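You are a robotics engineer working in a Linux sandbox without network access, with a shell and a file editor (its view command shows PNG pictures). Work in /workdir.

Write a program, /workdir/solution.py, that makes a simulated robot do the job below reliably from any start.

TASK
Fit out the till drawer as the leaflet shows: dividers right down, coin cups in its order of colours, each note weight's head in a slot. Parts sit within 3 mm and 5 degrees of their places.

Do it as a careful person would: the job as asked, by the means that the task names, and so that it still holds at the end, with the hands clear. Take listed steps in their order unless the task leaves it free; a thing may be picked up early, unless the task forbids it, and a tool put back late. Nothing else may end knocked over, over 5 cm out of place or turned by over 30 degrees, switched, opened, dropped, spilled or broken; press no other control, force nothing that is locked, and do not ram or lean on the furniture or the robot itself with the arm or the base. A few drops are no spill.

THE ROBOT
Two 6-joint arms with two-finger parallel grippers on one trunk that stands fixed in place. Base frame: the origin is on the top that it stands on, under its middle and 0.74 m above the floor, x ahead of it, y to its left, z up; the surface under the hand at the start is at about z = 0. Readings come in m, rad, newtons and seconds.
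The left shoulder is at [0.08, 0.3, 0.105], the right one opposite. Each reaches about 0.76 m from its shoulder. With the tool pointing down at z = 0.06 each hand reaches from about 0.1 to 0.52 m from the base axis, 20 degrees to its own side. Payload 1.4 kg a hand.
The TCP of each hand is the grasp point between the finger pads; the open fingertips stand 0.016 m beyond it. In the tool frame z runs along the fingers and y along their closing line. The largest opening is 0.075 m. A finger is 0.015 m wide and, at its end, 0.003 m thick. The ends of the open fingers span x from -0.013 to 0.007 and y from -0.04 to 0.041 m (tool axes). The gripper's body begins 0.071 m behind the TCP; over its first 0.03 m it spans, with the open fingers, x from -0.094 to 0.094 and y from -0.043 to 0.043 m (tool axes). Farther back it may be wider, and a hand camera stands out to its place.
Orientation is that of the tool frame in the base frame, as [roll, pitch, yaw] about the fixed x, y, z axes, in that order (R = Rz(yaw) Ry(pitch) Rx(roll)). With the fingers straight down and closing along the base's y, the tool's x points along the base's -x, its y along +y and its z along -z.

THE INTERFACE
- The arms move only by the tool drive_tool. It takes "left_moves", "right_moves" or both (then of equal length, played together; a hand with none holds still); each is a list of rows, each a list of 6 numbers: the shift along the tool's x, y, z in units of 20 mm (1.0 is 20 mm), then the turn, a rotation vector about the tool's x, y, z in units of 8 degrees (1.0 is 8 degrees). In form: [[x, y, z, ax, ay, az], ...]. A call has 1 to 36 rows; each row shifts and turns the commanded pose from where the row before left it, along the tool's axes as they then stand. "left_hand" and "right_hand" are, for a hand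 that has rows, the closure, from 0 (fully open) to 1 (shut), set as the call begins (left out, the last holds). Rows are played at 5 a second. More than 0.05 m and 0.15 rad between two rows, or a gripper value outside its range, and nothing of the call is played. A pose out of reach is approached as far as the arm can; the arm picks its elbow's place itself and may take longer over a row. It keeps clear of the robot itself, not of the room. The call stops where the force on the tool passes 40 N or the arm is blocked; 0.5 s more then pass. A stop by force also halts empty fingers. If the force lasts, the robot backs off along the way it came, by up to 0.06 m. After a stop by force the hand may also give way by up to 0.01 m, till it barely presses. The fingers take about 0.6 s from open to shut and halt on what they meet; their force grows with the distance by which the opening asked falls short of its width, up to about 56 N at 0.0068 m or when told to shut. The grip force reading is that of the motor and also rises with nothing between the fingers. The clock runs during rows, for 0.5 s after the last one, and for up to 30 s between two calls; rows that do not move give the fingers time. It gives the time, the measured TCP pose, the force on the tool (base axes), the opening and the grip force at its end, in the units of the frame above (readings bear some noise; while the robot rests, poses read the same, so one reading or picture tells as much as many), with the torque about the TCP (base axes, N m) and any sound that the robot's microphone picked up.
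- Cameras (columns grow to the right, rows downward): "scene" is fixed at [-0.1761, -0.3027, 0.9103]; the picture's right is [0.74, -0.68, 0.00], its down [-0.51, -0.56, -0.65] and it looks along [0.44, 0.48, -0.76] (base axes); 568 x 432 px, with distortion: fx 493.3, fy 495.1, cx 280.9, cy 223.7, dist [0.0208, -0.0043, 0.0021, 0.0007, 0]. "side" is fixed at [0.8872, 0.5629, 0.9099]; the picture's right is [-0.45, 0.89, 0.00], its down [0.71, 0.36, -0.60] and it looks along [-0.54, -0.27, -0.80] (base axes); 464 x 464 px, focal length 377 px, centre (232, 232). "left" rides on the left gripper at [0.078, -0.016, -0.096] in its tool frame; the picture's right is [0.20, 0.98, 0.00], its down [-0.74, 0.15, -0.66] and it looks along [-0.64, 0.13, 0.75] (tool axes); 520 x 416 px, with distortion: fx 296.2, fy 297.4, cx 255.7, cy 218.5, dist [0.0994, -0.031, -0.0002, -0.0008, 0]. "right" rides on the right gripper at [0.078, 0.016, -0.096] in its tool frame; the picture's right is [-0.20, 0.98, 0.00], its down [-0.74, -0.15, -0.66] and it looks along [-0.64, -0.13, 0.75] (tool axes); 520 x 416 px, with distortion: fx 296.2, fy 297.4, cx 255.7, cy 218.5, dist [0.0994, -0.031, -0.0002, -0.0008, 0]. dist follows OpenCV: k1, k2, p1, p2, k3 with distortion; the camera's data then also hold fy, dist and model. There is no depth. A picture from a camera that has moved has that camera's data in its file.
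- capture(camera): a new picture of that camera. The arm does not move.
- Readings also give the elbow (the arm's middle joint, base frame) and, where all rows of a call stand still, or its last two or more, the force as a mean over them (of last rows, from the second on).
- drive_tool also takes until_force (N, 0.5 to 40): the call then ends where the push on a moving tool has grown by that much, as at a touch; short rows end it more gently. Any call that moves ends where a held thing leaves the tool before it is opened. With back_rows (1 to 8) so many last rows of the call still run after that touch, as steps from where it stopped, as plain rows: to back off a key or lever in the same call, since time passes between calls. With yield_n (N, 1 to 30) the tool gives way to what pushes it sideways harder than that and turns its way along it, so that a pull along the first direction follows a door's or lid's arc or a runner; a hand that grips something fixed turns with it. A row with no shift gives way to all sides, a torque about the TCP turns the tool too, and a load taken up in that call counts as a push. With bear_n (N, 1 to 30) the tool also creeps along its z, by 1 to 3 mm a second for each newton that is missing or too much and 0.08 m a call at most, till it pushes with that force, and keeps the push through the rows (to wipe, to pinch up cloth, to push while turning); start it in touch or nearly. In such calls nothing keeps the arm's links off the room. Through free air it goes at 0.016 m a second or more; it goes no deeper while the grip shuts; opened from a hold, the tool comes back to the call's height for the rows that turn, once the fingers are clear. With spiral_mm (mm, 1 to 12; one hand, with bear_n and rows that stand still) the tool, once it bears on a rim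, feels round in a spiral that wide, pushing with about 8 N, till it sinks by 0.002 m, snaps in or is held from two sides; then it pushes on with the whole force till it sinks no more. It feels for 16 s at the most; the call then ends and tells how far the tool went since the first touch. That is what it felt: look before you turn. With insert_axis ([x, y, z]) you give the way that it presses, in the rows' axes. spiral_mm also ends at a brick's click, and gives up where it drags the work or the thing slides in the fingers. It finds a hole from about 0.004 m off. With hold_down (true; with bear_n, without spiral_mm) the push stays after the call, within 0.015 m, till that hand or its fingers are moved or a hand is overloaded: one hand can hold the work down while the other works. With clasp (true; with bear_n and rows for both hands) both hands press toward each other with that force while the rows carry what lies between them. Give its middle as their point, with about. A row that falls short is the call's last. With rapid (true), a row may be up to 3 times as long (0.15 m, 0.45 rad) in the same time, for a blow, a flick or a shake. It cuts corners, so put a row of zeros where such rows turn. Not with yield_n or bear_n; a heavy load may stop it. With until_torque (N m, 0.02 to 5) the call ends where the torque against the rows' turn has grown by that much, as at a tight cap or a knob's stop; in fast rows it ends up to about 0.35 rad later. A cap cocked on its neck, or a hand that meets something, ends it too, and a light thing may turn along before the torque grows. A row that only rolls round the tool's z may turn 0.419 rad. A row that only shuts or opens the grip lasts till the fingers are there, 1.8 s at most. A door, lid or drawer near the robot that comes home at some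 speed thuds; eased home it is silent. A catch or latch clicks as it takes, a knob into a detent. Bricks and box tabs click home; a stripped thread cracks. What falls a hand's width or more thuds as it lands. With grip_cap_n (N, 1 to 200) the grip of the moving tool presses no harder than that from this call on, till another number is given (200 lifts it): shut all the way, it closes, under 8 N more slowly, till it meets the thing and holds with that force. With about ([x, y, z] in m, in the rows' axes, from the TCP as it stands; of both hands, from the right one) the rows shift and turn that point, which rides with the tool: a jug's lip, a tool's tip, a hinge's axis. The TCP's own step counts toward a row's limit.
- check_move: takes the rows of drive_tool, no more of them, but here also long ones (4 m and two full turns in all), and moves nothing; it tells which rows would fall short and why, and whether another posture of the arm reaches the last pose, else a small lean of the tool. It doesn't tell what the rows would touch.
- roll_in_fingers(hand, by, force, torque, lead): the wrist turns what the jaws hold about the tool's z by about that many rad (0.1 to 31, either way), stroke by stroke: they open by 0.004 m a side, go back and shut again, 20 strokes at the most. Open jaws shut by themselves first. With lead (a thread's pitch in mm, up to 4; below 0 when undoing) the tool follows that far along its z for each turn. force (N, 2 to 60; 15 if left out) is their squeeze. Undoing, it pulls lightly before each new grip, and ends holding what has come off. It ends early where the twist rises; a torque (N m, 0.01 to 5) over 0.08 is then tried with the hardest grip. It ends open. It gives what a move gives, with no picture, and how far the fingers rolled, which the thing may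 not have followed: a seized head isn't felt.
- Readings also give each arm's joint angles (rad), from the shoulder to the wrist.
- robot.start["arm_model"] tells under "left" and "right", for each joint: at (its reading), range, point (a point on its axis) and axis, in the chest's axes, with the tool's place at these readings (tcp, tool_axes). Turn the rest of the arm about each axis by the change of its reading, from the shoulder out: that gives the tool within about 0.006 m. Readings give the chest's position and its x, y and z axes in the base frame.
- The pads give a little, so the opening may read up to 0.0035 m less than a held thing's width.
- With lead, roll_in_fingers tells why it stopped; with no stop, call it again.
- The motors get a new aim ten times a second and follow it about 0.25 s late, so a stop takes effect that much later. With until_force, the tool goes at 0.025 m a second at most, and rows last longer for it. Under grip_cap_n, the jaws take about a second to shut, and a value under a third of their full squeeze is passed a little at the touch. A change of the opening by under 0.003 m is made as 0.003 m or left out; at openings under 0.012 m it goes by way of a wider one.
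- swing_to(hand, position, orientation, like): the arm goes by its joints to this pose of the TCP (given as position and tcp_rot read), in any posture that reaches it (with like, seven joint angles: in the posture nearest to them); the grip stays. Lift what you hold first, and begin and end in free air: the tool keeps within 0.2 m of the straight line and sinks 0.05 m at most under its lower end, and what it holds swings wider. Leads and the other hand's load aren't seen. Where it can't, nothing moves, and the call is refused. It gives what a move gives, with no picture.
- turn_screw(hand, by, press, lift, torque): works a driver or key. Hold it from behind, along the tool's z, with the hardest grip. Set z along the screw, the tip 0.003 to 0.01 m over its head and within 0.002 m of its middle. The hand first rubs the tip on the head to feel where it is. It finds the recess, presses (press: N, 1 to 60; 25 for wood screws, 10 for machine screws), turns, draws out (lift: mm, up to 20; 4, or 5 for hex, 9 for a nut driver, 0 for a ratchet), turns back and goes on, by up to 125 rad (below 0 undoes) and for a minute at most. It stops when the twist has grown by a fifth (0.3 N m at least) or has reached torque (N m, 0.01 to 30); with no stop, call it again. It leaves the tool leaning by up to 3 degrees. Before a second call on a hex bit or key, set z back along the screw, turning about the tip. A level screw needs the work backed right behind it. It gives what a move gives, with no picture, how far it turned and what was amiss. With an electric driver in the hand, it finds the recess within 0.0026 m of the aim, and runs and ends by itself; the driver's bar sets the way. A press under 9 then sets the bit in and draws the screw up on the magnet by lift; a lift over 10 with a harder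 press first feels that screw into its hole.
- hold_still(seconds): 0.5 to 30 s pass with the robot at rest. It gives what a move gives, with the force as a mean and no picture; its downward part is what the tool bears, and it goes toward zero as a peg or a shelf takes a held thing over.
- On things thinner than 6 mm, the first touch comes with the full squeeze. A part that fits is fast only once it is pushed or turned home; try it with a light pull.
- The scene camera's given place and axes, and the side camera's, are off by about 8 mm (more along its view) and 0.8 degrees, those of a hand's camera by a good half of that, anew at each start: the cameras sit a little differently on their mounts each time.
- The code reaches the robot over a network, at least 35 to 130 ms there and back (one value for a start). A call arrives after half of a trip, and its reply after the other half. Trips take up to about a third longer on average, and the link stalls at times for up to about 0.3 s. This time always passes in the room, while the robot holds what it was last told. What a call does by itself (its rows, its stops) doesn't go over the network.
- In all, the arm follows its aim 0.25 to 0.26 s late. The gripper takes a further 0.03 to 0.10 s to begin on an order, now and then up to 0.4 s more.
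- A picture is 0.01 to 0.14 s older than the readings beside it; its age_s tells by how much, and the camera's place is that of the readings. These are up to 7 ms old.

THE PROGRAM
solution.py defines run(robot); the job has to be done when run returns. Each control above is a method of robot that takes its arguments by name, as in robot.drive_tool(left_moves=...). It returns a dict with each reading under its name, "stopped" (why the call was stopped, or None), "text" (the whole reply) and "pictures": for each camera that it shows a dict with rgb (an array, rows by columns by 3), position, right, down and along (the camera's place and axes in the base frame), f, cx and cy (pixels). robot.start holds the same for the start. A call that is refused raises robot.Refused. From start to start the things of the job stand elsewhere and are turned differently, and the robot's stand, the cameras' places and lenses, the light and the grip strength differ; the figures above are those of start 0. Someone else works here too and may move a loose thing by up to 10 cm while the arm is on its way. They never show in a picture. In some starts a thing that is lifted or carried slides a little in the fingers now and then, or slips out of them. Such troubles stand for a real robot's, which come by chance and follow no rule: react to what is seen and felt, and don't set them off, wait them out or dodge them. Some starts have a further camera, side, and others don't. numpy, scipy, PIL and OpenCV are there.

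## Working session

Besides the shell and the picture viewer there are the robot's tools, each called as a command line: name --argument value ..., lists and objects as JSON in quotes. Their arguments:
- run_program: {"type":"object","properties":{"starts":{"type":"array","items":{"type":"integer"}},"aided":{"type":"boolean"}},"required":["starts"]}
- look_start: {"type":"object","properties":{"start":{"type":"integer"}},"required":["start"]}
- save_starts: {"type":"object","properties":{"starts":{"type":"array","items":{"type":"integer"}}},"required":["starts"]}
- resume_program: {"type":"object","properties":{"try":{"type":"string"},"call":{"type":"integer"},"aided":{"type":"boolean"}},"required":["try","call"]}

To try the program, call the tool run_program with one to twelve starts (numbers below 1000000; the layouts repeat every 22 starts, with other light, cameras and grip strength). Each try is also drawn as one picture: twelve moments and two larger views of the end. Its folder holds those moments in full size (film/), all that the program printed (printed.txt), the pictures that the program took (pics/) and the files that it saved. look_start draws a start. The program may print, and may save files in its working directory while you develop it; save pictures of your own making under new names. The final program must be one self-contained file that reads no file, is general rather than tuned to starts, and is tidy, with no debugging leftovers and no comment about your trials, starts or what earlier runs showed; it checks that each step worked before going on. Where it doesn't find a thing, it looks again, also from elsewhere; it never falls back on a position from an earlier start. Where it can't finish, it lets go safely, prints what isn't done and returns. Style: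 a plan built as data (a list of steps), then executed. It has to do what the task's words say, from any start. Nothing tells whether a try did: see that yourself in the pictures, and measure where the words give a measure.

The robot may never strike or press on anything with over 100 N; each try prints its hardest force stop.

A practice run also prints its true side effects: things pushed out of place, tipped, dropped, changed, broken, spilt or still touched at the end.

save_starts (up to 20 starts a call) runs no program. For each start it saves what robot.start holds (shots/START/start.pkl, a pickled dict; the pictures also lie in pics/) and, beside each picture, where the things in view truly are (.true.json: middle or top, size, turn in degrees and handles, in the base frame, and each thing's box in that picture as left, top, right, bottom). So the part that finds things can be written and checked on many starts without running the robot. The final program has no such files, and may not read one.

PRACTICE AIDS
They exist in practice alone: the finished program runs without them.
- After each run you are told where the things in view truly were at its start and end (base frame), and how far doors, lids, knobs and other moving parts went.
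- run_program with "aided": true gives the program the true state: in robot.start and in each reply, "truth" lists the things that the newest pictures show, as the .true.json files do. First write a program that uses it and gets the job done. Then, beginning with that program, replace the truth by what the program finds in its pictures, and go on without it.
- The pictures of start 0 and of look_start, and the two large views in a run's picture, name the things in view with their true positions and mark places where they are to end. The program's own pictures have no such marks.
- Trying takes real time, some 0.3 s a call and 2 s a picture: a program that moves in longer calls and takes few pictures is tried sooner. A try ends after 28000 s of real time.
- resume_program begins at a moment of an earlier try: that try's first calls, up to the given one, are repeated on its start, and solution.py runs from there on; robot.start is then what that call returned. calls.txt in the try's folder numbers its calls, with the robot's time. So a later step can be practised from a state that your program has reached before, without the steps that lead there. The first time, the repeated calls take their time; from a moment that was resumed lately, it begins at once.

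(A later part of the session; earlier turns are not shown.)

```bash
cd /workdir; cat src/d_estimate.py src/e_arm.py
```

```text
# ---------------------------------------------------------------- what is believed, and how firmly

class Estimate:
    """A Kalman filter over the small errors of all that is known only roughly."""

    SIZE = 180

    def __init__(self):
        self.spread = np.zeros((self.SIZE, self.SIZE))
        self.members, self.used = [], 0

    def enrol(self, member, count):
        self.members.append(member)
        self.used += count
        return slice(self.used - count, self.used)

    def fade(self, slots, keep, sigmas):
        """Keeps that share of these errors and adds fresh ones."""
        self.spread[slots] *= np.reshape(keep, (-1, 1))
        self.spread[:, slots] *= keep
        self.spread[slots, slots] += np.diag(np.square(sigmas))

    def save(self):
        return self.spread.copy(), [dict(vars(member)) for member in self.members]

    def restore(self, saved):
        self.spread = saved[0].copy()
        for member, state in zip(self.members, saved[1]):
            vars(member).update(state)

    def absorb(self, jacobian, information, pull):
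        """Takes in a measurement, given as the curvature and the slope of its log-likelihood."""
        cross = self.spread @ jacobian.T
        gain = cross @ np.linalg.inv(np.eye(len(pull)) + information @ jacobian @ cross)
        self.spread -= gain @ information @ cross.T
        self.spread = (self.spread + self.spread.T) / 2
        for member in self.members:
            member.correct((gain @ pull)[member.slots])


def sigmas_of(shift_mm, turn_deg):
    return np.r_[np.ones(3) * shift_mm * MM, np.ones(3) * turn_deg * DEG]


class Frame:
    """A pose that is known roughly, in the base frame or in a parent that carries it."""

    def __init__(self, estimate):
        self.estimate, self.slots = estimate, estimate.enrol(self, 6)
        self.parent = self.local = None

    @property
    def pose(self):
        return self.local if self.parent is None else self.parent.pose @ self.local

    def put(self, local, sigmas, parent=None):
        self.parent, self.local = parent, local
        self.estimate.fade(self.slots, 0, sigmas)

    def loosen(self, sigmas, about=np.eye(4)):
        """Allows for an unknown move, whose sigmas hold in the axes of a pose given in this frame."""
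        root = adjoint(about) * sigmas
        self.estimate.spread[self.slots, self.slots] += root @ root.T

    def attach(self, parent):
        """Stays where it is, but from now on moves with this parent."""
        change = np.eye(Estimate.SIZE)
        change[self.slots] = self.jacobian(parent)
        self.estimate.spread = change @ self.estimate.spread @ change.T
        self.parent, self.local = parent, self.seen_from(parent)

    def shift(self, by):
        """Moves by an exactly known pose, given in its own frame."""
        change = np.eye(Estimate.SIZE)
        change[self.slots, self.slots] = adjoint(inverse(by))
        self.estimate.spread = change @ self.estimate.spread @ change.T
        self.local = self.local @ by

    def expect(self, local, sigmas, about=np.eye(4)):
        """Takes in that the pose in the parent is about this one."""
        root = adjoint(about) * sigmas
        information = np.linalg.inv(root @ root.T)
        self.estimate.absorb(self.jacobian(self.parent), information,
                             information @ to_twist(inverse(self.local) @ local))

    def seen_from(self, other):
        return self.pose if other is None else inverse(other.pose) @ self.pose

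    def jacobian(self, other=None):
        """How the pose, as seen from the other frame, shifts and turns with the filter's errors."""
        if other is not None:
            return self.jacobian() - adjoint(inverse(self.seen_from(other))) @ other.jacobian()
        out = np.zeros((6, Estimate.SIZE))
        out[:, self.slots] = np.eye(6)
        return out if self.parent is None else out + adjoint(inverse(self.local)) @ self.parent.jacobian()

    def spread(self, other=None):
        jacobian = self.jacobian(other)
        return jacobian @ self.estimate.spread @ jacobian.T

    def correct(self, step):
        if self.local is not None:
            self.local = self.local @ from_twist(step)


class Tool:
    """The true pose of a hand.

    The arm's base stands a little off its place, and each joint is off its reading by an offset,
    a sag and some slack.  Only in the start posture are the fingertips about where they are read.
    """

    OFFSETS = np.array([14, 16, 22, 38, 28, 42]) * 1e-3
    SAG = np.array([0, 0.5, 4.5, 6.5, 5, 4]) * 1e-3       # rad for each N m
    SLACK = np.array([4, 2, 2.5, 3, 3.5, 3.5]) * 1e-3

    def __init__(self, estimate, nominal, read):
        self.mount = Frame(estimate)
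        self.mount.put(pose(nominal.base, (0, -0.009, 0)), sigmas_of([15, 10, 8], [0.35, 0.35, 0.01]))
        self.estimate, self.chain, self.slots = estimate, nominal, estimate.enrol(self, 18)
        self.slack = slice(self.slots.stop - 6, self.slots.stop)
        self.errors = np.array([np.zeros(6), self.SAG, np.zeros(6)])
        estimate.fade(self.slots, 0, np.r_[self.OFFSETS, 0, 0.0015, 0.003, 0.004, 0.004, 0.004, self.SLACK])
        self.read, self.load, self.posture, self.pose = read, None, None, None
        self.moved_to(read)
        information = np.eye(3) / (3 * MM) ** 2
        estimate.absorb(self.jacobian()[:3], information, information @ (inverse(self.pose) @ nominal.tool(read))[:3, 3])

    def error_at(self, q):
        return self.errors[0] + self.errors[1] * self.chain.load(q) + self.errors[2]

    def moved_to(self, read):
        way = np.abs(read - self.read)
        keep = np.exp(-np.linalg.norm(way) / 0.5) * (1 - 0.15 * np.minimum(way / 0.01, 1))
        self.estimate.fade(self.slack, keep, self.SLACK * np.sqrt(1.002 - keep ** 2))
        self.errors = self.errors * [np.ones(6), np.ones(6), keep]
        self.read, self.load = read, self.chain.load(read)
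        self.correct(np.zeros(18))

    def strain(self, share=1.5):
        """Touching something bends the arm in ways that its motors do not read."""
        self.estimate.fade(self.slack, 1, share * self.SLACK)

    def jacobian(self):
        out = adjoint(inverse(self.pose) @ self.mount.pose) @ self.mount.jacobian()
        out[:, self.slots] = self.chain.jacobian(self.posture) @ np.hstack([np.eye(6), np.diag(self.load), np.eye(6)])
        return out

    def correct(self, step):
        self.errors = self.errors + step.reshape(3, 6)
        self.chain = self.chain.mounted(self.mount.pose)
        self.posture = self.read + self.errors[0] + self.errors[1] * self.load + self.errors[2]
        self.pose = self.chain.tool(self.posture)


# ---------------------------------------------------------------- driving an arm

FULL_OPENING = 0.075
FRICTION = np.array([7, 7, 7, 11, 11, 10]) * 1e-3        # about how far each joint trails its command
FRICTION_BY_LOAD = np.array([0, 1.6, 1.6, 5, 5, 0]) * 1e-3      # and how much farther for each N m
RUN_UP = 0.022                                           # a turn that takes up any joint's play
SLOW, EASY, BRISK = 2 * MM, 4 * MM, 8 * MM               # how far the tool goes in a row


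def camera_pose(picture):
    return pose_of(np.array([picture["right"], picture["down"], picture["along"]]).T, picture["position"])


class Arm:
    """Takes true postures, allows for the arm's errors and friction, and sends them as rows."""

    def __init__(self, robot, estimate, hand):
        self.robot, self.hand = robot, hand
        self.nominal = Chain(robot.start, hand)
        self.tool = Tool(estimate, self.nominal, self.posture_in(robot.start))
        self.camera = Frame(estimate)
        self.camera.put(inverse(self.nominal.tool(self.tool.read)) @ camera_pose(robot.start["pictures"][hand]),
                        sigmas_of([4, 4, 5], 0.4), self.tool)
        self.command, self.lead, self.droop = None, np.zeros(6), np.zeros(6)
        self.opening = robot.start[hand + "_opening"]
        self.held = None

    @property
    def chain(self):
        return self.tool.chain

    def posture_in(self, reply):
        """The joint readings, worked out from the pose readings, which are finer."""
        rotation = Rotation.from_euler("xyz", reply[self.hand + "_tcp_rot"]).as_matrix()
        read = self.nominal.solve(pose_of(rotation, reply[self.hand + "_position"]))
        return np.array(reply[self.hand + "_joint angles"])[JOINTS] if np.isnan(read).any() else read

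    def take_readings(self, reply):
        self.tool.moved_to(self.posture_in(reply))
        self.opening = reply[self.hand + "_opening"]
        part = self.held
        if part is not None and self.opening < part.grip.width / 2 - MM:
            part.attach(None)
            self.held = self.command = part.grip = None
            part.doubted = part.fallen = True
            raise Trouble(f"the {part.name} slipped out of the {self.hand} hand")

    def margin(self, q):
        return self.nominal.margin(q - self.tool.error_at(np.nan_to_num(q)))

    def take_command(self):
        """Commands the pose where the hand stands, since the sum of many rows strays from the robot's own."""
        here = self.nominal.tool(self.tool.read)
        with contextlib.suppress(self.robot.Refused):
            reply = self.robot.swing_to(
                hand=self.hand, position=here[:3, 3].tolist(), like=np.insert(self.tool.read, 2, 0).tolist(),
                orientation=Rotation.from_matrix(here[:3, :3]).as_euler("xyz").tolist())
            self.command = None
            self.take_readings(reply)
        if self.command is None:
            self.command, self.lead = here, np.zeros(6)

    def send(self, commands, opening=None, **options):
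        """Plays one row for each commanded posture.  Tells whether all of them were played."""
        if self.command is None:
            self.take_command()
        if opening is not None:
            options[self.hand + "_hand"] = float(np.clip(1 - opening / FULL_OPENING, 0, 1))
        rows = []
        for target in self.nominal.tool(commands):
            twist = to_twist(inverse(self.command) @ target)
            count = int(max(np.linalg.norm(twist[:3]) / 0.048, np.linalg.norm(twist[3:]) / 0.14)) + 1
            for share in np.arange(count, 0, -1):
                step = to_twist(inverse(self.command) @ target) / share
                rows.append((step / sigmas_of(20, 8)).tolist())
                self.command = self.command @ from_twist(step)
        for first in range(0, len(rows), 36):
            try:
                reply = self.robot.drive_tool(**{self.hand + "_moves": rows[first:first + 36]}, **options)
            except self.robot.Refused as refusal:
                self.command = None
                raise Trouble(f"the {self.hand} arm refused a move") from refusal
            self.take_readings(reply)
            if reply["stopped"] or "out of reach" in reply["text"]:
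                self.command = None
                return False
        return True

    def follow(self, path, opening=None, **options):
        """Goes through these true postures, one a row, commanding ahead of each joint's friction."""
        reads = np.array(path) - self.tool.error_at(np.array(path))
        trails, commands = FRICTION + FRICTION_BY_LOAD * np.abs(self.chain.load(reads)), []
        for read, trail, step in zip(reads, trails, np.diff(reads, axis=0, prepend=[self.tool.read])):
            self.lead = np.clip(self.lead + step / 0.0015, -1, 1)
            commands.append(read + self.lead * trail + self.droop)
        commands = np.clip(commands, self.chain.limits[:, 0] + 0.005, self.chain.limits[:, 1] - 0.005)
        return self.send(np.vstack([commands, commands[-1]]), opening, **options)

    def paced(self, corners, pace):
        """Postures along the straight joint moves between the corners, easing in and out."""
        dense = np.vstack([np.linspace(a, b, 20) for a, b in zip(corners, corners[1:])])
        steps = np.maximum(np.linalg.norm(np.diff(self.chain.tool(dense)[:, :3, 3], axis=0), axis=1),
                           0.25 * np.linalg.norm(np.diff(dense, axis=0), axis=1))
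        along = np.r_[0, np.cumsum(steps + 1e-9)]
        count = int(along[-1] / pace) + 3
        speeds = np.minimum(np.minimum(np.arange(1, count + 1), np.arange(count, 0, -1)), 3)
        return np.column_stack([np.interp(np.cumsum(speeds) / speeds.sum() * along[-1], along, q) for q in dense.T])

    def glide(self, poses, pace, opening=None, **options):
        """Moves the tool on straight lines through these poses, easing off at each of them."""
        path, start, posture = [], self.tool.pose, self.tool.posture
        for end in poses:
            twist = to_twist(inverse(start) @ end)
            count = int((np.linalg.norm(twist[:3]) + 0.1 * np.linalg.norm(twist[3:])) / 0.015) + 1
            line = self.chain.solve(np.array([start @ from_twist(twist * (i + 1) / count) for i in range(count)]))
            if np.isnan(line).any():
                raise Trouble(f"the {self.hand} hand cannot reach")
            path += list(self.paced([posture, *line], pace))
            start, posture = end, line[-1]
        return self.follow(path, opening, **options)

    def settle(self, target):
        """Comes down to a pose with a run-up of every joint, and learns from the miss how they droop."""
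        above, goal = self.chain.solve(np.array([lifted(target, 18 * MM), target]))
        if np.isnan(above + goal).any():
            raise Trouble(f"the {self.hand} hand cannot reach")
        start = goal - np.where(goal - above > -0.003, 1, -1) * np.maximum(np.abs(goal - above), RUN_UP)
        if self.follow(np.vstack([self.paced([self.tool.posture, start], BRISK), self.paced([start, goal], EASY)])):
            self.droop = np.clip(self.droop + 0.7 * np.clip(goal - self.tool.posture, -0.012, 0.012), -0.02, 0.02)

    def rise(self, height, up=UP):
        """Goes straight up by this much, or as far as the arm can."""
        steps = np.array([lifted(self.tool.pose, share * height, up) for share in np.linspace(0.1, 1, 10)])
        steps = steps[np.cumprod(self.margin(self.chain.solve(steps)) > -0.02).astype(bool)]
        return len(steps) > 0 and self.glide(steps[-1:], BRISK)

    def relax(self):
        """Commands the pose where the hand stands, so that it does not spring aside on letting go."""
        self.lead = np.zeros(6)
        self.send([self.tool.read + self.droop] * 2)

    def set_fingers(self, opening, **options):
        """Opens or shuts the fingers while the arm stands still."""
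        if self.command is None:
            self.take_command()
        return self.send([self.nominal.solve(self.command)] * 5, opening, **options)
```

```bash
cd /workdir; cat src/f_room.py
```

```text
# ---------------------------------------------------------------- keeping clear, and finding ways

STAND = Shape([(-400, 45, -50, 50, 0, 1000)])                 # the pole between the arms
UNSEEN = Shape([(-100, 900, -900, 900, 0, 75), (490, 900, -900, 900, 0, 290)])
LOW = Shape([(-100, 900, -900, 900, 0, 30)])                  # where a thing may have been put meanwhile
ROOMY = 14 * MM                                               # the gap that a travelling arm keeps
JOINT_EFFORT = np.array([1, 1, 1, 0.7, 0.7, 0.4])
BEARINGS = (0.7, 0.27, -0.16, -0.59, -1.02, -1.45, -1.88)     # turns of an arm's base, from inward to outward


def raised(bearing):
    """A posture high over the table with the camera looking down."""
    return np.array([bearing, -0.35, 1.62, 1.45, 1.25, 1.72])


PARKED = raised(-1.02)


class Part(Frame):
    """A thing on the table.  It has no pose until it has been found."""

    def __init__(self, estimate, name, shape, paint, rest=np.eye(4)):
        super().__init__(estimate)
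        self.name, self.shape, self.paint, self.rest = name, shape, paint, rest
        self.grip, self.failures = None, 0
        self.inspected = self.doubted = self.fallen = False

    @property
    def known(self):
        return self.local is not None and (not isinstance(self.parent, Part) or self.parent.known)

    def forget(self):
        self.parent = self.local = None

    def jog(self, share):
        """Allows for a move: over the table, or between the finger pads, where a round thing may also spin."""
        if self.grip is None:
            level = pose_of(self.pose[:3, :3].T, (0, 0, 0))
            self.loosen(share * sigmas_of([3, 3, 0], [0, 0, 0.1 / self.shape.radius]), level)
        else:
            spin = 4 if len(self.shape.posts) else 0.15
            self.loosen(share * sigmas_of([4, 0.1, 4], [0.15, 4, spin]), self.grip.spot)

    @property
    def middle(self):
        return carry(self.pose, self.shape.middle)

    def balls(self, at):
        """Middles and radii of balls that enclose it at this pose."""
        size = np.diff(self.shape.bounds)[:, 0]
        counts = np.ceil(size / 0.024).astype(int)
        grid = [low + (np.arange(n) + 0.5) * side / n for (low, _), side, n in zip(self.shape.bounds, size, counts)]
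        middles = np.array(list(itertools.product(*grid)))
        return carry(at, middles), np.full(len(middles), 0.55 * (size / counts).max())


def ball_gaps(middles, radii, others, other_radii):
    """From each ball to the nearest of the other balls."""
    squares = (middles ** 2).sum(-1)[..., None] + (others ** 2).sum(-1) - 2 * middles @ others.T
    return (np.sqrt(np.maximum(squares, 0)) - other_radii).min(-1) - radii


def behind_balls(eye, points, middles, radii):
    """Whether one of the balls stands between the eye and each point.  Also takes arrays of eyes."""
    rays, middles = points - eye[..., None, :], middles - eye[..., None, :]
    reach = np.linalg.norm(rays, axis=-1, keepdims=True)
    along = (rays / reach) @ np.swapaxes(middles, -1, -2)
    inside = radii ** 2 - (middles ** 2).sum(-1)[..., None, :] + along ** 2
    return ((inside > 0) & (along > 0) & (along < reach)).any(-1)


def farthest(start, end, is_free):
    """How far the straight joint move gets: the end itself, or a posture short of the first one that is not free."""
    path = np.linspace(start, end, int(np.abs(end - start).max() / 0.035) + 3)
    for first in range(1, len(path), 16):
        blocked = np.flatnonzero(~is_free(path[first:first + 16]))
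        if len(blocked):
            return path[max(first + blocked[0] - 3, 0)]
    return end


def shortened(corners, is_free):
    """Cuts the corners of a way, from one end and then from the other."""
    for _ in range(2):
        stops = [q for a, b in zip(corners, corners[1:]) for q in (a, (2 * a + b) / 3, (a + 2 * b) / 3)] + corners[-1:]
        kept = [0]
        while kept[-1] < len(stops) - 1:
            kept.append(next((i for i in range(len(stops) - 1, kept[-1] + 1, -1)
                              if farthest(stops[kept[-1]], stops[i], is_free) is stops[i]), kept[-1] + 1))
        corners = [stops[i] for i in kept[::-1]]
    return corners


class Room:
    """The arms and the things around them, as they are believed to stand."""

    def __init__(self, robot):
        self.estimate = Estimate()
        self.arms = {hand: Arm(robot, self.estimate, hand) for hand in HANDS}
        self.random = np.random.default_rng(0)
        self.parts = []
        self.drawer = self.add("drawer", DRAWER, "green wood")
        self.rack = self.add("rack", RACK, "birch")
        self.leaflet = self.add("leaflet", LEAFLET, "white wood", LEAFLET_LEAN)
        self.dividers = [self.add("long divider", LONG, "walnut")] + [
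            self.add("short divider", SHORT, "walnut") for _ in CROSSINGS]
        self.cups = {colour: self.add(colour + " cup", CUP, colour) for colour in CUP_COLOURS}
        self.weights = [self.add("note weight", WEIGHT, "brass") for _ in BAYS]
        for divider, x in zip(self.dividers, RACK_SLOTS):
            divider.put(flat_pose(x * MM, 0, np.pi / 2, 6 * MM), sigmas_of([3, 0.6, 0.3], [1.5, 0.2, 0.4]), self.rack)
        self.surveyed = False

    def add(self, *description):
        self.parts.append(Part(self.estimate, *description))
        return self.parts[-1]

    def family(self, part):
        return [part] + [other for other in self.parts if other.parent is part]

    def other(self, arm):
        return self.arms[HANDS[1 - HANDS.index(arm.hand)]]

    def obstacles(self, but=()):
        held = [arm.held for arm in self.arms.values()]
        found = [(part.shape, part.pose) for part in self.parts if part.known and part not in [*but, *held]]
        return found + [(STAND, np.eye(4))] + ([] if self.surveyed else [(UNSEEN, np.eye(4))])

    def has_space_for(self, part):
        """Whether no other thing stands where this one is thought to be."""
        return all(shape.distance(carry(inverse(at), part.middle)) > (0.01 if shape is part.shape else -0.006)
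                   for shape, at in self.obstacles(self.family(part)) if shape is not UNSEEN)

    def body(self, arm, q=None, opening=None, load=True):
        """The balls of the arm, and of what it holds, in these postures."""
        q = arm.tool.posture if q is None else q
        middles = arm.chain.balls(q, arm.opening if opening is None else opening)
        if arm.held is None or not load:
            return middles, BALL_RADII
        local, radii = arm.held.balls(arm.held.local)
        tool = arm.chain.tool(q)
        held = local @ np.swapaxes(tool[..., :3, :3], -1, -2) + tool[..., None, :3, 3]
        return np.concatenate([held, middles], -2), np.r_[radii, BALL_RADII]

    def clearance(self, arm, q, opening=None, obstacles=None, load=True, alone=False):
        """The least gap between the arm and anything else, for each of these postures."""
        middles, radii = self.body(arm, q, opening, load)
        front = len(radii) - len(ARM_BALLS)
        folded = np.linalg.norm(middles[..., :front, None, :] - middles[..., None, -7:, :], axis=-1)
        folded = (folded - radii[:front, None] - radii[-7:]).min((-1, -2))
        middles, radii = middles[..., :-2, :], radii[:-2]
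        gaps = middles[..., 2] - radii
        radii = np.broadcast_to(radii, gaps.shape)
        for shape, at in self.obstacles() if obstacles is None else obstacles:
            local = carry(inverse(at), middles)
            beyond = np.maximum(local - shape.bounds[:, 1], shape.bounds[:, 0] - local)
            near = np.maximum(np.maximum(beyond[..., 0], beyond[..., 1]), beyond[..., 2]) < radii + 0.04
            gaps[near] = np.minimum(gaps[near], shape.distance(local[near]) - radii[near])
        if not alone:
            gaps = np.minimum(gaps, ball_gaps(middles, radii, *self.body(self.other(arm))) - 0.015)
        return np.minimum(gaps.min(-1), np.minimum(folded, 0.04))

    def clearances(self, arm, postures):
        """The gaps in many postures to look or to turn in, which should also be well over the table."""
        obstacles = self.obstacles() + [(LOW, np.eye(4))]
        return in_batches(lambda some: self.clearance(arm, some, obstacles=obstacles), postures, 100)

    def route(self, arm, goal, roomy):
        """The corners of a free way to the goal, or None.  Two trees of free moves grow till they meet."""
        start, random = arm.tool.posture, self.random
        ends = [(q, self.clearance(arm, q) - 2 * MM) for q in (start, goal)]
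        tightest = min(arm.margin(start), arm.margin(goal), 0) - 0.02

        def is_free(path):
            needed = np.min([gap + 0.03 * np.linalg.norm(path - q, axis=1) for q, gap in ends], 0)
            return (self.clearance(arm, path) >= np.minimum(needed, roomy)) & (arm.margin(path) > tightest)

        count = 1500
        aims = start + random.choice([0, 0, 0.3, 0.5, 0.7, 1, 1], (count, 1)) * (goal - start)
        aims += random.uniform(0.2, 1, (count, 1)) * np.linspace(0.7, 2, count)[:, None] * (
            np.array([0, -0.4, -0.25, 0.15, 0, 0]) + random.normal(0, 1, (count, 6)) * [0.4, 0.3, 0.3, 0.3, 0.3, 0.6])
        aims = aims[arm.margin(aims) > 0.03]
        trees = [[start]], [[goal]]
        for turn, aim in enumerate([goal, *aims[self.clearances(arm, aims) > roomy][:400]]):
            for tree in trees[::(-1) ** turn]:
                way = min(tree, key=lambda way: (((way[-1] - aim) * JOINT_EFFORT) ** 2).sum())
                reached = farthest(way[-1], aim, is_free)
                tree.append(way + [reached])
                met, aim = reached is aim, reached
            if met:
                return shortened(trees[0][-1] + trees[1][-1][-2::-1], is_free)
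        return None

    def travel(self, arm, goal, opening=None, ask_way=True):
        """Takes the arm to this posture.  The other arm, if it is empty and in the way, gives way."""
        if np.isnan(goal).any():
            raise Trouble(f"the {arm.hand} hand cannot reach")
        for roomy in (ROOMY, ROOMY, 0.6 * ROOMY, 0.3 * ROOMY):
            corners = self.route(arm, goal, roomy)
            if corners is not None:
                arm.take_command()
                arm.droop = arm.droop / 2
                if arm.follow(arm.paced(corners, 0.022 if arm.held else 0.03), opening):
                    return
                raise Trouble(f"the {arm.hand} arm was stopped on its way")
            if ask_way and self.other(arm).held is None:
                with contextlib.suppress(Trouble):
                    self.park(self.other(arm), ask_way=False)
        raise Trouble(f"no free way for the {arm.hand} arm")

    def park(self, arm, ask_way=True):
        if np.abs(arm.tool.posture - PARKED).max() > 0.2:
            self.travel(arm, PARKED, None if arm.held else 0, ask_way)

    def vantages(self, arm, points, distances, subject=None, avoid=None):
        """Free postures from which the arm's camera sees these points, the best first."""
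        count, uniform = 12000, self.random.uniform
        aims = Rotation.from_euler("ZYZ", np.c_[uniform(0, 2 * np.pi, count), np.arccos(uniform(-1, -0.45, count)),
                                                uniform(0, 2 * np.pi, count)])
        away = uniform(*distances, count)
        cameras = np.tile(np.eye(4), (count, 1, 1))
        cameras[:, :3, 3] = points.mean(0) - away[:, None] * aims.as_matrix()[:, :, 2]
        cameras[:, :3, :3] = (aims * Rotation.from_rotvec(uniform([-0.5, -0.4, 0], [-0.1, 0.4, 0], (count, 3)))).as_matrix()
        postures = arm.chain.solve(cameras @ inverse(arm.camera.local))
        usable = np.flatnonzero((arm.margin(postures) > 0.05) & (np.abs(postures[:, 0] + 0.4) < 1.7))[:500]
        usable = usable[self.clearances(arm, postures[usable]) > 1.5 * ROOMY]
        if len(usable) == 0:
            return []
        postures, cameras, away = postures[usable], cameras[usable], away[usable]
        own, radii = self.body(arm, postures)
        eyes = cameras[:, :3, 3]
        local = (points - eyes[:, None]) @ cameras[:, :3, :3]
        seen = (np.abs(local[..., 0]) < 0.76 * local[..., 2]) & (np.abs(local[..., 1]) < 0.64 * local[..., 2])
        before_lens = np.linalg.norm(own[0] - eyes[0], axis=1) > 0.06
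        for balls in ((own[:, before_lens], radii[before_lens]), self.body(self.other(arm), load=False)):
            seen &= ~behind_balls(eyes, points, *balls)
        effort = np.linalg.norm((postures - arm.tool.posture) * JOINT_EFFORT, axis=1)
        worth = seen.mean(1) * (distances[0] / away) ** 0.5 * (eyes[:, 2] / away) ** 0.3 - 0.02 * effort
        if avoid:
            worth[ball_gaps(own, radii, *avoid).min(-1) < 0.04] = -1
        best = [i for i in np.argsort(-worth)[:40] if worth[i] > 0]
        for shape, at in self.obstacles([subject]):
            for i in best if shape is not UNSEEN else []:
                worth[i] *= 1 - 0.9 * shape.hides(carry(inverse(at), eyes[i]), carry(inverse(at), points)).mean()
        return [postures[i] for i in sorted(best, key=lambda i: -worth[i])]
```

```bash
cd /workdir; cat src/g_vision.py
```

```text
# ---------------------------------------------------------------- fitting edge models to a picture

EDGE_NOISE = 0.8                     # in pixels; generous, since neighbouring samples err alike
Outline = namedtuple("Outline", "points pixels normals inward share")
Fit = namedtuple("Fit", "pose information score length share weakest", defaults=(np.zeros((6, 6)), 0, 0, 0, 0))


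def sample(image, pixels):
    pixels = np.asarray(pixels, np.float32)
    if pixels.size == 0:
        return np.zeros(pixels.shape[:-1] + image.shape[2:], np.float32)
    table = pixels.reshape(len(pixels), -1, 2)
    values = cv2.remap(image, table, None, cv2.INTER_LINEAR, borderMode=cv2.BORDER_CONSTANT)
    return values.reshape(pixels.shape[:-1] + image.shape[2:])


class View:
    """A picture, with its lens and with what is worked out from its colours."""

    def __init__(self, picture, camera):
        self.camera = camera
        self.image = cv2.GaussianBlur(picture["rgb"].astype(np.float32) / 255, (0, 0), 0.6)
        self.size = np.array(self.image.shape[1::-1])
        self.focal = np.array([picture["f"], picture.get("fy", picture["f"])])
        self.centre = np.array([picture["cx"], picture["cy"]]) - 0.5
        self.lens = np.array(picture.get("dist", np.zeros(5)), float)
        soft = cv2.GaussianBlur(self.image, (0, 0), 0.7)
        level = 8 * (0.15 + soft.mean(2, keepdims=True))
        across, down = cv2.Sobel(soft, -1, 1, 0) / level, cv2.Sobel(soft, -1, 0, 1) / level
        grain = np.dstack([(across ** 2 - down ** 2).sum(2), (2 * across * down).sum(2)])
        self.grain = grain / (np.linalg.norm(grain, axis=2, keepdims=True) + 0.04 ** 2)
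        logs = np.log(self.image + 0.03)
        self.tints = np.dstack([logs[..., 0] - logs[..., 1], logs[..., 2] - logs[..., 1], logs.mean(2)])
        self.cache = {}

    def project(self, points):
        """Pixels of points that are given in the camera's frame."""
        flat = np.clip(points[..., :2] / np.maximum(points[..., 2:], 1e-3), -2, 2)
        x, y = flat[..., 0], flat[..., 1]
        k1, k2, p1, p2, k3 = self.lens
        r2 = np.minimum(x * x + y * y, 2.0)
        gain = 1 + r2 * (k1 + r2 * (k2 + r2 * k3))
        return self.centre + self.focal * np.stack([x * gain + 2 * p1 * x * y + p2 * (r2 + 2 * x * x),
                                                    y * gain + 2 * p2 * x * y + p1 * (r2 + 2 * y * y)], -1)

    def inside(self, pixels):
        return ((pixels > 3) & (pixels < self.size - 4)).all(-1)

    def slopes(self, at, points):
        """The pixels of a body's points, and how they move with a small shift and turn of the body."""
        seen = carry(at, points)
        pixels = self.project(seen)
        shift = (self.project(seen[:, None] + 1e-5 * at[:3, :3].T) - pixels[:, None]).swapaxes(1, 2) / 1e-5
        return pixels, np.concatenate([shift, np.cross(points[:, None], shift)], 2)

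    def paint(self, names):
        """How well each pixel matches one of these paints, from 0 to 1.  The tints must be balanced."""
        if names not in self.cache:
            matches = []
            for paint in (PAINTS[name] for name in names.split()):
                hue, level, line = self.tints[..., :2], self.tints[..., 2], np.array(paint.line, np.float32)
                width = paint.width + 0.006 / (self.image.mean(2) + 0.03)
                outside = np.maximum(np.maximum(paint.levels[0] - level, level - paint.levels[1]), 0) / 0.25
                for start, way in zip(line, np.diff(line, axis=0)):
                    off = hue - start - np.clip((hue - start) @ way / (way @ way), 0, 1)[..., None] * way
                    matches.append(1 / (1 + ((off[..., 0] ** 2 + off[..., 1] ** 2) / width ** 2 + outside ** 2) ** 2))
            if "brass" in names or "white" in names:
                matches.append(np.clip((self.image[..., :2].min(2) - 0.9) * 20, 0, 1))
            self.cache[names] = np.max(matches, 0).astype(np.float32)
        return self.cache[names]

    def field(self, paint, blur):
        """The direction of the edges beside this paint, and the paint itself, blurred."""
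        if (paint, blur) not in self.cache:
            near = 0.3 + 0.7 * cv2.dilate(self.paint(paint), np.ones((5, 5)))
            self.cache[paint, blur] = cv2.GaussianBlur(
                np.dstack([self.grain * near[..., None] * (0.6 + 0.55 * blur), self.paint(paint)]), (0, 0), blur)
        return self.cache[paint, blur]


def outline(view, shape, at, hidden):
    """The edge samples that the picture should show, some three pixels apart."""
    eye = inverse(at)[:3, 3]
    edges = shape.edges(eye)
    seen = carry(at, edges.points)
    pixels = view.project(seen)
    ways = view.project(seen + (edges.ways * edges.length[:, None]) @ at[:3, :3].T) - pixels
    chosen = np.flatnonzero((np.arange(len(seen)) * 0.618) % 1 < np.linalg.norm(ways, axis=1) / 3)
    chosen = chosen[~shape.hides(eye, edges.points[chosen])]
    possible = max(len(chosen), 1)
    chosen = chosen[view.inside(pixels[chosen]) & (seen[chosen, 2] > 0.03)]
    chosen = chosen[~hidden(seen[chosen])]
    normals = unit(ways[chosen]) @ [[0, 1], [-1, 0]]
    over = view.project(seen[chosen, None] + MM * edges.faces[chosen] @ at[:3, :3].T) - pixels[chosen, None]
    inward = np.sign((over * normals[:, None]).sum(2)).sum(1) / 2
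    return Outline(edges.points[chosen], pixels[chosen], normals, inward, len(chosen) / possible)


def edge_candidates(view, paint, lines, reach):
    """Along each sample's normal: the offsets of the steps in colour, and how much each looks the part."""
    steps = np.arange(-reach - 2, reach + 2.1, 0.5)
    across = lines.pixels[:, None] + steps[:, None] * lines.normals[:, None]
    along = lines.normals[:, None] @ [[0, 1.2], [-1.2, 0]]
    colours = sum(sample(view.image, across + k * along) for k in (-1, 0, 1)) / 3
    level = 0.15 + (colours[:, 4:] + colours[:, :-4]).mean(2) / 2
    change = np.linalg.norm(colours[:, 4:] - colours[:, :-4], axis=2)
    before, here, after = change[:, 1:-3], change[:, 2:-2], change[:, 3:-1]
    peak = (here > before) & (here >= after)
    offsets = steps[4:-4] + 0.25 * peak * (before - after) / np.minimum(before - 2 * here + after, -1e-9)
    strength = peak * np.clip((here / level[:, 2:-2] - 0.03) / 0.15, 0, 1)
    painted = sample(view.paint(paint), across)
    behind, ahead, inward = painted[:, :-8], painted[:, 8:], lines.inward[:, None]
    own, other = np.where(inward > 0, ahead, behind), np.where(inward > 0, behind, ahead)
    fitting = np.where(inward == 0, np.maximum(own, other) * (0.6 + 0.4 * np.minimum(own, other)), own * (1 - 0.3 * other))
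    return offsets, strength * (0.15 + 0.85 * fitting)


def rough_fits(view, paint, guess, lines, root, random):
    """Anneals a swarm of poses, drawn around the guess, on blurred edges.  Gives its best ones."""
    some = random.permutation(len(lines.points))[:160]
    pixels, slopes = view.slopes(guess, lines.points[some])
    slopes = slopes @ root
    x, y = lines.normals[some].T
    wanted = np.stack([x * x - y * y, 2 * x * y, np.full(len(x), 0.3)], 1) / len(x)
    metric = np.einsum("nij,nik->jk", slopes, slopes) / len(x)
    swarm, step = random.normal(0, 1.2, (700, 6)), np.sqrt(np.trace(metric))
    while True:
        blur = 2.0 ** np.clip(np.round(np.log2(0.35 * step)), 0, 3)
        places = pixels + (swarm @ slopes.reshape(-1, 6).T).reshape(len(swarm), -1, 2)
        scores = sample(view.field(paint, blur), places).reshape(len(swarm), -1) @ wanted.ravel()
        best = swarm[np.argsort(0.006 * (swarm ** 2).sum(1) - scores)[:50]]
        step *= 0.7
        if step < 0.8:
            break
        jitter = np.linalg.cholesky(np.linalg.inv(np.eye(6) * 3 + 8 * metric / step ** 2))
        swarm = np.vstack([best, np.repeat(best, 10, 0) + random.normal(0, 1, (500, 6)) @ jitter.T])
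    distinct = []
    for member in best:
        if all((member - other) @ metric @ (member - other) > 5 for other in distinct):
            distinct.append(member)
    return [guess @ from_twist(root @ member) for member in distinct[:3]]


def refine(view, part, at, guess, prior, hidden):
    """Draws the pose onto the nearest edges, held back by the prior's information about the guess.

    Blur makes a thing look a little thinner or fatter than it is, which is fitted as a seventh value.
    """
    for turn, reach in enumerate((4, 3, 2, 2)):
        if turn % 2 == 0:
            lines = outline(view, part.shape, at, hidden)
        if len(lines.points) < 8:
            return Fit(at)
        lines = lines._replace(pixels=view.project(carry(at, lines.points)))
        offsets, worth = edge_candidates(view, part.paint, lines, reach)
        chosen = np.arange(len(offsets)), (worth * np.exp(-2 * (offsets / reach) ** 2)).argmax(1)
        offsets, worth = offsets[chosen], worth[chosen]
        rows = np.c_[np.einsum("ni,nij->nj", lines.normals, view.slopes(at, lines.points)[1]), lines.inward]
        held_back, step = np.pad(prior, (0, 1)), np.zeros(7)
        pull_back = held_back @ np.r_[to_twist(inverse(guess) @ at), 0]
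        for width in (0.6 * reach, 0.4 * reach, 0.3 * reach):
            weights = worth / (1 + ((offsets - rows @ step) / width) ** 2) ** 2 / EDGE_NOISE ** 2
            information = rows.T @ (rows * weights[:, None]) + np.diag([0] * 6 + [1 / 0.2 ** 2])
            step = np.linalg.solve(information + held_back, rows.T @ (weights * offsets) - pull_back)
        at = at @ from_twist(step[:6])
    information = information[:6, :6] - np.outer(information[6, :6], information[6, :6]) / information[6, 6]
    matched = worth * np.exp(-0.5 * ((offsets - rows @ step) / 0.8) ** 2)
    facing = (lines.normals @ turns(2, np.arange(12) * np.pi / 12)[:, :2, 0].T) ** 6
    weakest = (matched @ facing / (facing.sum(0) + 2)).min()
    return Fit(at, information, matched.mean(), 3 * len(worth), lines.share, weakest)


def fit(view, part, guess, spread, hidden, random):
    """The part's best pose in the camera's frame, near the guess, whose errors have this spread."""
    lines = outline(view, part.shape, guess, hidden)
    if len(lines.points) < 8:
        return Fit(guess)
    root = np.linalg.cholesky(spread + 1e-12 * np.eye(6))
    prior = np.linalg.inv(root @ root.T)
    doubt = np.sqrt(((view.slopes(guess, lines.points)[1] @ root) ** 2).sum((1, 2)).mean())
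    starts = [guess] + (rough_fits(view, part.paint, guess, lines, root, random) if doubt > 1.2 else [])

    def merit(found):
        astray = to_twist(inverse(guess) @ found.pose)
        return found.score * min(1, found.length / (2.4 * len(lines.points))) - 0.004 * astray @ prior @ astray

    return max((refine(view, part, at, guess, prior, hidden) for at in starts), key=merit)


# ---------------------------------------------------------------- searching a picture for a thing

Template = namedtuple("Template", "points ways marks rest")


def template(members, random):
    """What is seen from most sides of a group of (shape, pose, paint): edges, and spots of each paint."""
    eyes = np.vstack([[0, 0, 2], turns(2, np.arange(8) * np.pi / 4) @ [1, 0, 1.6]])

    def exposed(points):
        hidden = [np.any([shape.hides(carry(inverse(at), eye), carry(inverse(at), points))
                          for shape, at, _ in members], 0) for eye in eyes]
        return random.permutation(np.flatnonzero(np.sum(hidden, 0) <= 3))

    edges = [(shape.edges(carry(inverse(at), eyes[0])), at) for shape, at, _ in members]
    points = np.vstack([carry(at, some.points) for some, at in edges])
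    ways = np.vstack([some.ways @ at[:3, :3].T for some, at in edges])
    chosen, marks = exposed(points)[:130], {}
    for shape, at, paint in members:
        for name, boxes in zip(paint.split(), shape.patches):
            sizes = np.diff(boxes)[..., 0]
            areas = (sizes.prod(1, keepdims=True) / sizes).ravel()
            box, axis = np.divmod(random.choice(len(areas), 300, p=areas / areas.sum()), 3)
            shares = random.uniform(0.1, 0.9, (300, 3))
            shares[np.arange(300), axis] = random.integers(0, 2, 300)
            marks.setdefault(name, []).extend(carry(at, boxes[box, :, 0] + shares * sizes[box]))
    marks = {name: np.array(spots)[exposed(np.array(spots))[:40]] for name, spots in marks.items()}
    return Template(points[chosen], ways[chosen], marks, members[0][1])


def seeds(view, pattern, unexplained, around, random):
    """Rays through pixels that have the template's paint, spread evenly over the patches that they show."""
    camera = view.camera.pose
    rows, columns = np.nonzero(cv2.erode(view.paint(" ".join(pattern.marks)) * unexplained, np.ones((2, 2))) > 0.5)
    if len(rows) < 30:
        return None
    flat = cv2.undistortPoints((np.c_[columns, rows] - view.centre)[:, None] / view.focal, np.eye(3), view.lens)
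    rays = np.c_[flat[:, 0], np.ones(len(flat))] @ camera[:3, :3].T
    ground = camera[:3, 3] + rays * ((pattern.points[:, 2].mean() - camera[2, 3]) / np.minimum(rays[:, 2:], -1e-3))
    wanted = (ground[:, 0] > -0.1) & (ground[:, 0] < 0.85) & (np.abs(ground[:, 1]) < 0.85)
    if around is not None:
        wanted &= np.linalg.norm((ground - around)[:, :2], axis=1) < 0.16 + np.abs(pattern.points).max()
    if wanted.sum() < 30:
        return None
    crowd = np.unique(np.floor(ground[wanted, :2] / 0.015), axis=0, return_inverse=True)[1].ravel()
    chances = 1 / np.sqrt(np.bincount(crowd)[crowd])
    return random.choice(rays[wanted], 5000, p=chances / chances.sum())


def rotations(places):
    """Of places, which are rows of x, y and z and the turns about these axes."""
    return turns(2, places[:, 5]) @ turns(1, places[:, 4]) @ turns(0, places[:, 3])


def likeness(view, pattern, places, blur):
    """How well the template's edges and paints match the picture at each of these places."""
    back = inverse(view.camera.pose)
    turned = (back[:3, :3] @ rotations(places)).swapaxes(1, 2).astype(np.float32)
    origins = carry(back, places[:, :3])[:, None].astype(np.float32)
    seen, ways = pattern.points @ turned + origins, pattern.ways @ turned
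    x, y = np.moveaxis(unit(ways[..., :2] * seen[..., 2:] - seen[..., :2] * ways[..., 2:]), -1, 0)
    grain = sample(view.field(" ".join(pattern.marks), blur), view.project(seen))
    painted = [sample(view.field(name, blur), view.project(spots @ turned + origins))[..., 2].mean(1)
               for name, spots in pattern.marks.items()]
    return (grain[..., 0] * (y * y - x * x) - grain[..., 1] * 2 * x * y).mean(1) + 0.4 * np.mean(painted, 0)


def propose(view, pattern, unexplained, random, around=None, tilted=False, count=6):
    """The likeliest places of a template: on the table or, around a point, also raised; level or also tilted."""
    eye, loose = view.camera.pose[:3, 3], around is not None
    rays = seeds(view, pattern, unexplained, around, random)
    if rays is None:
        return []
    levers = np.sqrt(pattern.points.var(0).sum() - pattern.points.var(0))
    size = np.linalg.norm(pattern.points[:, :2], axis=1).mean()
    places = np.zeros((len(rays), 6))
    places[:, 3:5] = tilted * random.normal(0, np.minimum(0.01 / levers[:2], 0.3), (len(rays), 2))
    places[:, 5] = random.uniform(-np.pi, np.pi, len(rays))
    spots = (rotations(places) @ random.choice(np.vstack(list(pattern.marks.values())), len(rays))[..., None])[..., 0]
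    heights = spots[:, 2:] + loose * RIM * random.uniform(0, 1, (len(rays), 1)) ** 2
    places[:, :3] = eye + rays * (heights - eye[2]) / rays[:, 2:] - spots
    pixel = np.median(np.linalg.norm(places[:, :3] - eye, axis=1)) / view.focal[0]

    def distinct(places, values, most):
        kept = []
        for place in places[np.argsort(-values)[:800]]:
            if len(kept) < most and all(np.hypot(*(place - other)[:2]) > 0.3 * size
                                        or abs(wrap(place[5] - other[5])) > 0.5 for other in kept):
                kept.append(place)
        return np.array(kept)

    blur = 2.0 ** np.clip(np.round(np.log2(size / pixel / 12)), 1, 3)
    places = distinct(places, in_batches(lambda some: likeness(view, pattern, some, blur), places, 800), 4 * count)
    step = 0.15 * size
    while step > 0.6 * pixel:
        blur = max(min(blur, 2.0 ** np.round(np.log2(0.6 * step / pixel))), 2.0 if size > 0.08 else 1.0)
        jitter = random.normal(0, step, (len(places), 80 if loose else 40, 6)) * [1, 1, 0, tilted, tilted, 1] / [1, 1, 1, *levers]
        jitter[..., :3] += loose * random.normal(0, step, (*jitter.shape[:2], 1)) * unit(places[:, None, :3] - eye)
        jitter[:, 0] = 0
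        tried = places[:, None] + jitter
        values = likeness(view, pattern, tried.reshape(-1, 6), blur).reshape(len(places), -1)
        places, step = tried[np.arange(len(places)), values.argmax(1)], (0.75 if loose else 0.65) * step
    values = likeness(view, pattern, places, blur)
    places = distinct(places[values > 0.25], values[values > 0.25], count).reshape(-1, 6)
    return [pose_of(rotation, place[:3]) for rotation, place in zip(rotations(places), places)]
```

```bash
cd /workdir; cat src/h_eyes.py
```

```text
# ---------------------------------------------------------------- looking at things

TABLE_TINT = (-0.07, 0.1, -0.65)
VAGUE = 14 * MM
SURE, LIKELY, FAINT = 0.6, 0.48, 0.3                     # qualities of a find
Find = namedtuple("Find", "quality pose spread pattern", defaults=(None, None, None))


def is_good(found):
    return found.score > 0.4 and found.length > 70 and found.share > 0.3 or found.score > 0.65 and found.length > 300


class Eyes:
    """Takes pictures and brings the room's beliefs into line with them."""

    def __init__(self, robot, room):
        self.robot, self.room = robot, room
        self.cameras = {hand: arm.camera for hand, arm in room.arms.items()}
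        for name, picture in robot.start["pictures"].items():
            if name not in HANDS:
                self.cameras[name] = Frame(room.estimate)
                self.cameras[name].put(camera_pose(picture), sigmas_of([10, 10, 20], 1.0))
        self.table_tints = {name: [] for name in self.cameras}

    def take(self, name):
        return self.develop(name, self.robot.capture(camera=name)["pictures"][name])

    def develop(self, name, picture):
        """Makes a view of a picture, balancing its colours on the table, the bluest large thing in sight."""
        view = View(picture, self.cameras[name])
        points = carry(inverse(view.camera.pose), self.room.random.uniform([0.05, -0.45, 0], [0.55, 0.45, 0], (800, 3)))
        points = points[view.inside(view.project(points)) & (points[:, 2] > 0.05)]
        self.table_tints[name] += list(sample(view.tints, view.project(points[~self.hider(view, None)(points)])))
        tints = np.array(self.table_tints[name] or [TABLE_TINT])
        blueness = tints[:, 1] - tints[:, 0]
        view.tints -= np.median(tints[np.abs(blueness - np.percentile(blueness, 80, method="nearest")) < 0.06], 0)
        return view

    def hider(self, view, part):
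        """A test of whether the robot or another thing hides points, given in the camera's frame."""
        back = inverse(view.camera.pose)
        bodies = [self.room.body(arm, load=False) for arm in self.room.arms.values()]
        middles, radii = carry(back, np.vstack([body[0] for body in bodies])), np.tile(BALL_RADII, 2)
        keep = np.linalg.norm(middles, axis=1) > 0.055
        others = [(other.shape, inverse(back @ other.pose)) for other in self.room.parts
                  if other.known and other is not part]

        def hidden(points):
            eye = np.zeros(3)
            out = behind_balls(eye, points, middles[keep], radii[keep] + MM)
            for shape, into in others:
                middle = carry(inverse(into), shape.middle)
                near = ~out & behind_balls(eye, 10 * points, middle[None], np.array([shape.radius]))
                near |= ~out & (np.linalg.norm(middle) < shape.radius)
                if near.any():
                    out[near] = shape.hides(into[:3, 3], np.maximum(carry(into, points[near]), (-1, -1, shape.floor)))
            return out
        return hidden

    def believe(self, view, part, found):
        """Takes a fit into the filter, less what the guess had added to it."""
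        jacobian = part.jacobian(view.camera)
        step = to_twist(inverse(part.seen_from(view.camera)) @ found.pose)
        pull = found.information @ step + np.linalg.solve(part.spread(view.camera) + 1e-12 * np.eye(6), step)
        floor = np.diag(sigmas_of(0.15, 0.15 * MM / part.shape.radius / DEG) ** 2)
        soften = np.linalg.inv(np.eye(6) + found.information @ floor)
        self.room.estimate.absorb(jacobian, soften @ found.information, soften @ pull)

    def measure(self, view, part):
        return fit(view, part, part.seen_from(view.camera), part.spread(view.camera),
                   self.hider(view, part), self.room.random)

    def track(self, view, parts=None):
        """Measures these things, or else all known ones, each carrier before what it carries.  Gives the fits.

        Where it is only vaguely known how a thing stands to the camera, a like one could be taken for it.
        So, unless it was asked for, it then has to be in plain view and may not be one of a carrier's row.
        """
        fits = {}
        for part in sorted(parts or self.room.parts, key=lambda part: part.parent is not None):
            if part.known:
                found = self.measure(view, part)
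                vague = parts is None and np.trace(part.spread(view.camera)[:2, :2]) > VAGUE ** 2
                if vague and (part.parent is not None or found.score < 0.6 or found.share < 0.45):
                    found = Fit(found.pose)
                if is_good(found):
                    self.believe(view, part, found)
                fits[part] = found
        return fits

    def watch(self, arms, parts):
        """Measures things with these hands' cameras, trying also whether they have shifted.  Gives those seen."""
        estimate, views, trials = self.room.estimate, [self.take(arm.hand) for arm in arms], []
        before = estimate.save()
        for share, handicap in ((0, 0), (1, 0.12), (2.5, 0.2)):
            estimate.restore(before)
            for part in parts:
                part.jog(share)
            for arm in arms:
                arm.tool.strain(2 * share)
            fits = [pair for view in views for pair in self.track(view, parts).items()]
            merit = sum(found.score * min(1, found.length / 250) for _, found in fits) - handicap
            trials.append((merit, {part for part, found in fits if is_good(found)}, estimate.save()))
            if all(found.score > 0.6 or found.length < 70 for _, found in fits):
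                break
        _, seen, best = max(trials, key=lambda trial: trial[0])
        estimate.restore(best)
        return seen

    def rate(self, view, part, pattern):
        """Fits a thing that has just been put somewhere, and what it carries, to the view.  Tells how well it fits."""
        fits = []
        for member in self.room.family(part):
            fits.append(self.measure(view, member))
            if fits[-1].length > 70 and fits[-1].score > 0.25:
                self.believe(view, member, fits[-1])
        lengths = [found.length for found in fits]
        if sum(lengths) < 100 or np.mean([found.share for found in fits]) < 0.6 or not self.room.has_space_for(part):
            return 0
        score, weakest = np.average([(found.score, found.weakest) for found in fits], 0, lengths)
        at, hidden, painted = part.seen_from(view.camera), self.hider(view, part), []
        for paint, spots in pattern.marks.items():
            spots = carry(inverse(pattern.rest), spots)
            seen = carry(at, spots[~part.shape.hides(inverse(at)[:3, 3], spots)])
            pixels = view.project(seen[view.inside(view.project(seen)) & ~hidden(seen)])
            painted.append((sample(view.paint(paint), pixels).sum() + 0.5) / (len(pixels) + 1))
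        return np.cbrt(score * weakest * min(painted))

    def unexplained(self, view, parts):
        """Marks the pixels that show neither the robot nor one of these things."""
        mask = np.ones(view.image.shape[:2], np.float32)
        back = inverse(view.camera.pose)
        for part in parts:
            if part.known:
                for box in part.shape.boxes:
                    corners = carry(back @ part.pose, list(itertools.product(*box)))
                    if corners[:, 2].min() > 0.02:
                        cv2.fillConvexPoly(mask, cv2.convexHull(view.project(corners).round().astype(np.int32)), 0)
        for arm in self.room.arms.values():
            for middle, radius in zip(carry(back, self.room.body(arm, load=False)[0]), BALL_RADII):
                if middle[2] > 1.5 * radius and np.abs(middle[:2]).max() < 1.2 * middle[2]:
                    cv2.circle(mask, view.project(middle).round().astype(int), int(view.focal[0] * radius / middle[2]), 0, -1)
        return cv2.erode(mask, np.ones((5, 5)))

    def search(self, view, part, enough):
        """Seeks a thing anew on the table and takes its best place if that fits well enough.  Gives the find.

        The best place is also tried the other way round; in doubt, the thing points as it did before.
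        """
        estimate, random = self.room.estimate, self.room.random
        pattern = template([(member.shape, part.rest if member is part else member.local, member.paint)
                            for member in self.room.family(part)], random)
        kept, former = estimate.save(), yaw_of(part.pose) if part.known else None
        part.forget()
        blank, best = estimate.save(), Find(0)
        for place in [*propose(view, pattern, self.unexplained(view, self.room.parts), random), None]:
            if place is None and best.quality < FAINT:
                break
            place = flat_pose(*best.pose[:2, 3], yaw_of(best.pose) + np.pi) if place is None else place
            part.put(place, sigmas_of([300, 300, 0.3], [0.1, 0.1, 4 if part.shape.radius > 0.1 else 8]))
            reach = np.linalg.norm((place - view.camera.pose)[:3, 3])
            estimate.absorb(part.jacobian(view.camera)[:2], np.eye(2) / (0.015 * reach) ** 2, np.zeros(2))
            part.shift(part.rest)
            quality = self.rate(view, part, pattern) * (0.9 if former and np.cos(yaw_of(place) - former) < 0 else 1)
            if quality > best.quality:
                best = Find(quality, part.pose)
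                kept = estimate.save() if quality >= enough else kept
            estimate.restore(blank)
        estimate.restore(kept)
        return best

    def guess_fallen(self, view, part, around):
        """Rough guesses at how a thing may lie around a point, on the table or on other things."""
        random, guesses = self.room.random, []
        unexplained = self.unexplained(view, [other for other in self.room.parts if other.paint == part.paint])
        for rest, tilted in itertools.product(RESTS[part.shape], (False, True)):
            pattern = template([(part.shape, rest, part.paint)], random)
            turning = np.minimum(6 * MM / part.shape.levers, 0.2)
            if not tilted:
                turning = np.maximum(turning * np.abs(rest[2, :3]), 1 * DEG)
            for place in propose(view, pattern, unexplained, random, around, tilted, count=3):
                ray = unit(carry(inverse(place @ rest), view.camera.pose[:3, 3]))
                spread = np.diag(np.r_[np.full(3, 3 * MM), turning] ** 2)
                spread[:3, :3] += np.outer(ray, ray) * (18 * MM) ** 2
                guesses.append(Find(0, place @ rest, spread, pattern))
        return guesses

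    def try_guess(self, view, part, guess, keep=False):
        """Fits a guess at a missing thing to the view.  Gives the find; one that lies level counts for more."""
        estimate = self.room.estimate
        blank = estimate.save()
        part.put(guess.pose, sigmas_of(2, 1))
        estimate.spread[part.slots, part.slots] += guess.spread
        quality = self.rate(view, part, guess.pattern) * (1 if np.abs(part.pose[2, :3]).max() > 0.997 else 0.92)
        found = Find(quality, part.pose, part.spread(view.camera), guess.pattern)
        if not keep:
            estimate.restore(blank)
        return found

    def is_turned(self, view, part, turn):
        """Whether the edges that a half turn of a thing, with what it carries, would change speak for that turn."""
        sides = []
        for _ in range(2):
            sides.append([(member.paint, outline(view, member.shape, member.seen_from(view.camera), self.hider(view, member)))
                          for member in self.room.family(part)])
            part.shift(turn)
        support = [0, 0]
        for side, (own, other) in enumerate((sides, sides[::-1])):
            others = np.vstack([lines.pixels for _, lines in other])
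            for paint, lines in own:
                if min(len(lines.pixels), len(others)) >= 8:
                    apart = np.linalg.norm(lines.pixels[:, None] - others, axis=-1).min(1) > 2.5
                    offsets, worth = edge_candidates(view, paint, lines, 2)
                    support[side] += ((worth * np.exp(-0.5 * offsets ** 2)).max(1) - 0.3)[apart].sum()
        return support[1] > max(support[0], 0) + 1.5

    def turn_right(self, view, part):
        """Puts right a thing that was taken the wrong way round, or a lying divider taken the wrong way up."""
        lies = part.shape in (LONG, SHORT) and part.pose[2, 2] < 0.4
        pivot = pose((0, 0, part.shape.middle[2]))
        for axis in np.eye(3)[0 if lies else 2:]:
            turn = pivot @ pose(turn=np.pi * axis) @ inverse(pivot)
            if self.is_turned(view, part, turn):
                part.shift(turn)
                for member in self.room.family(part):
                    member.jog(1)
                self.track(view, self.room.family(part))
```

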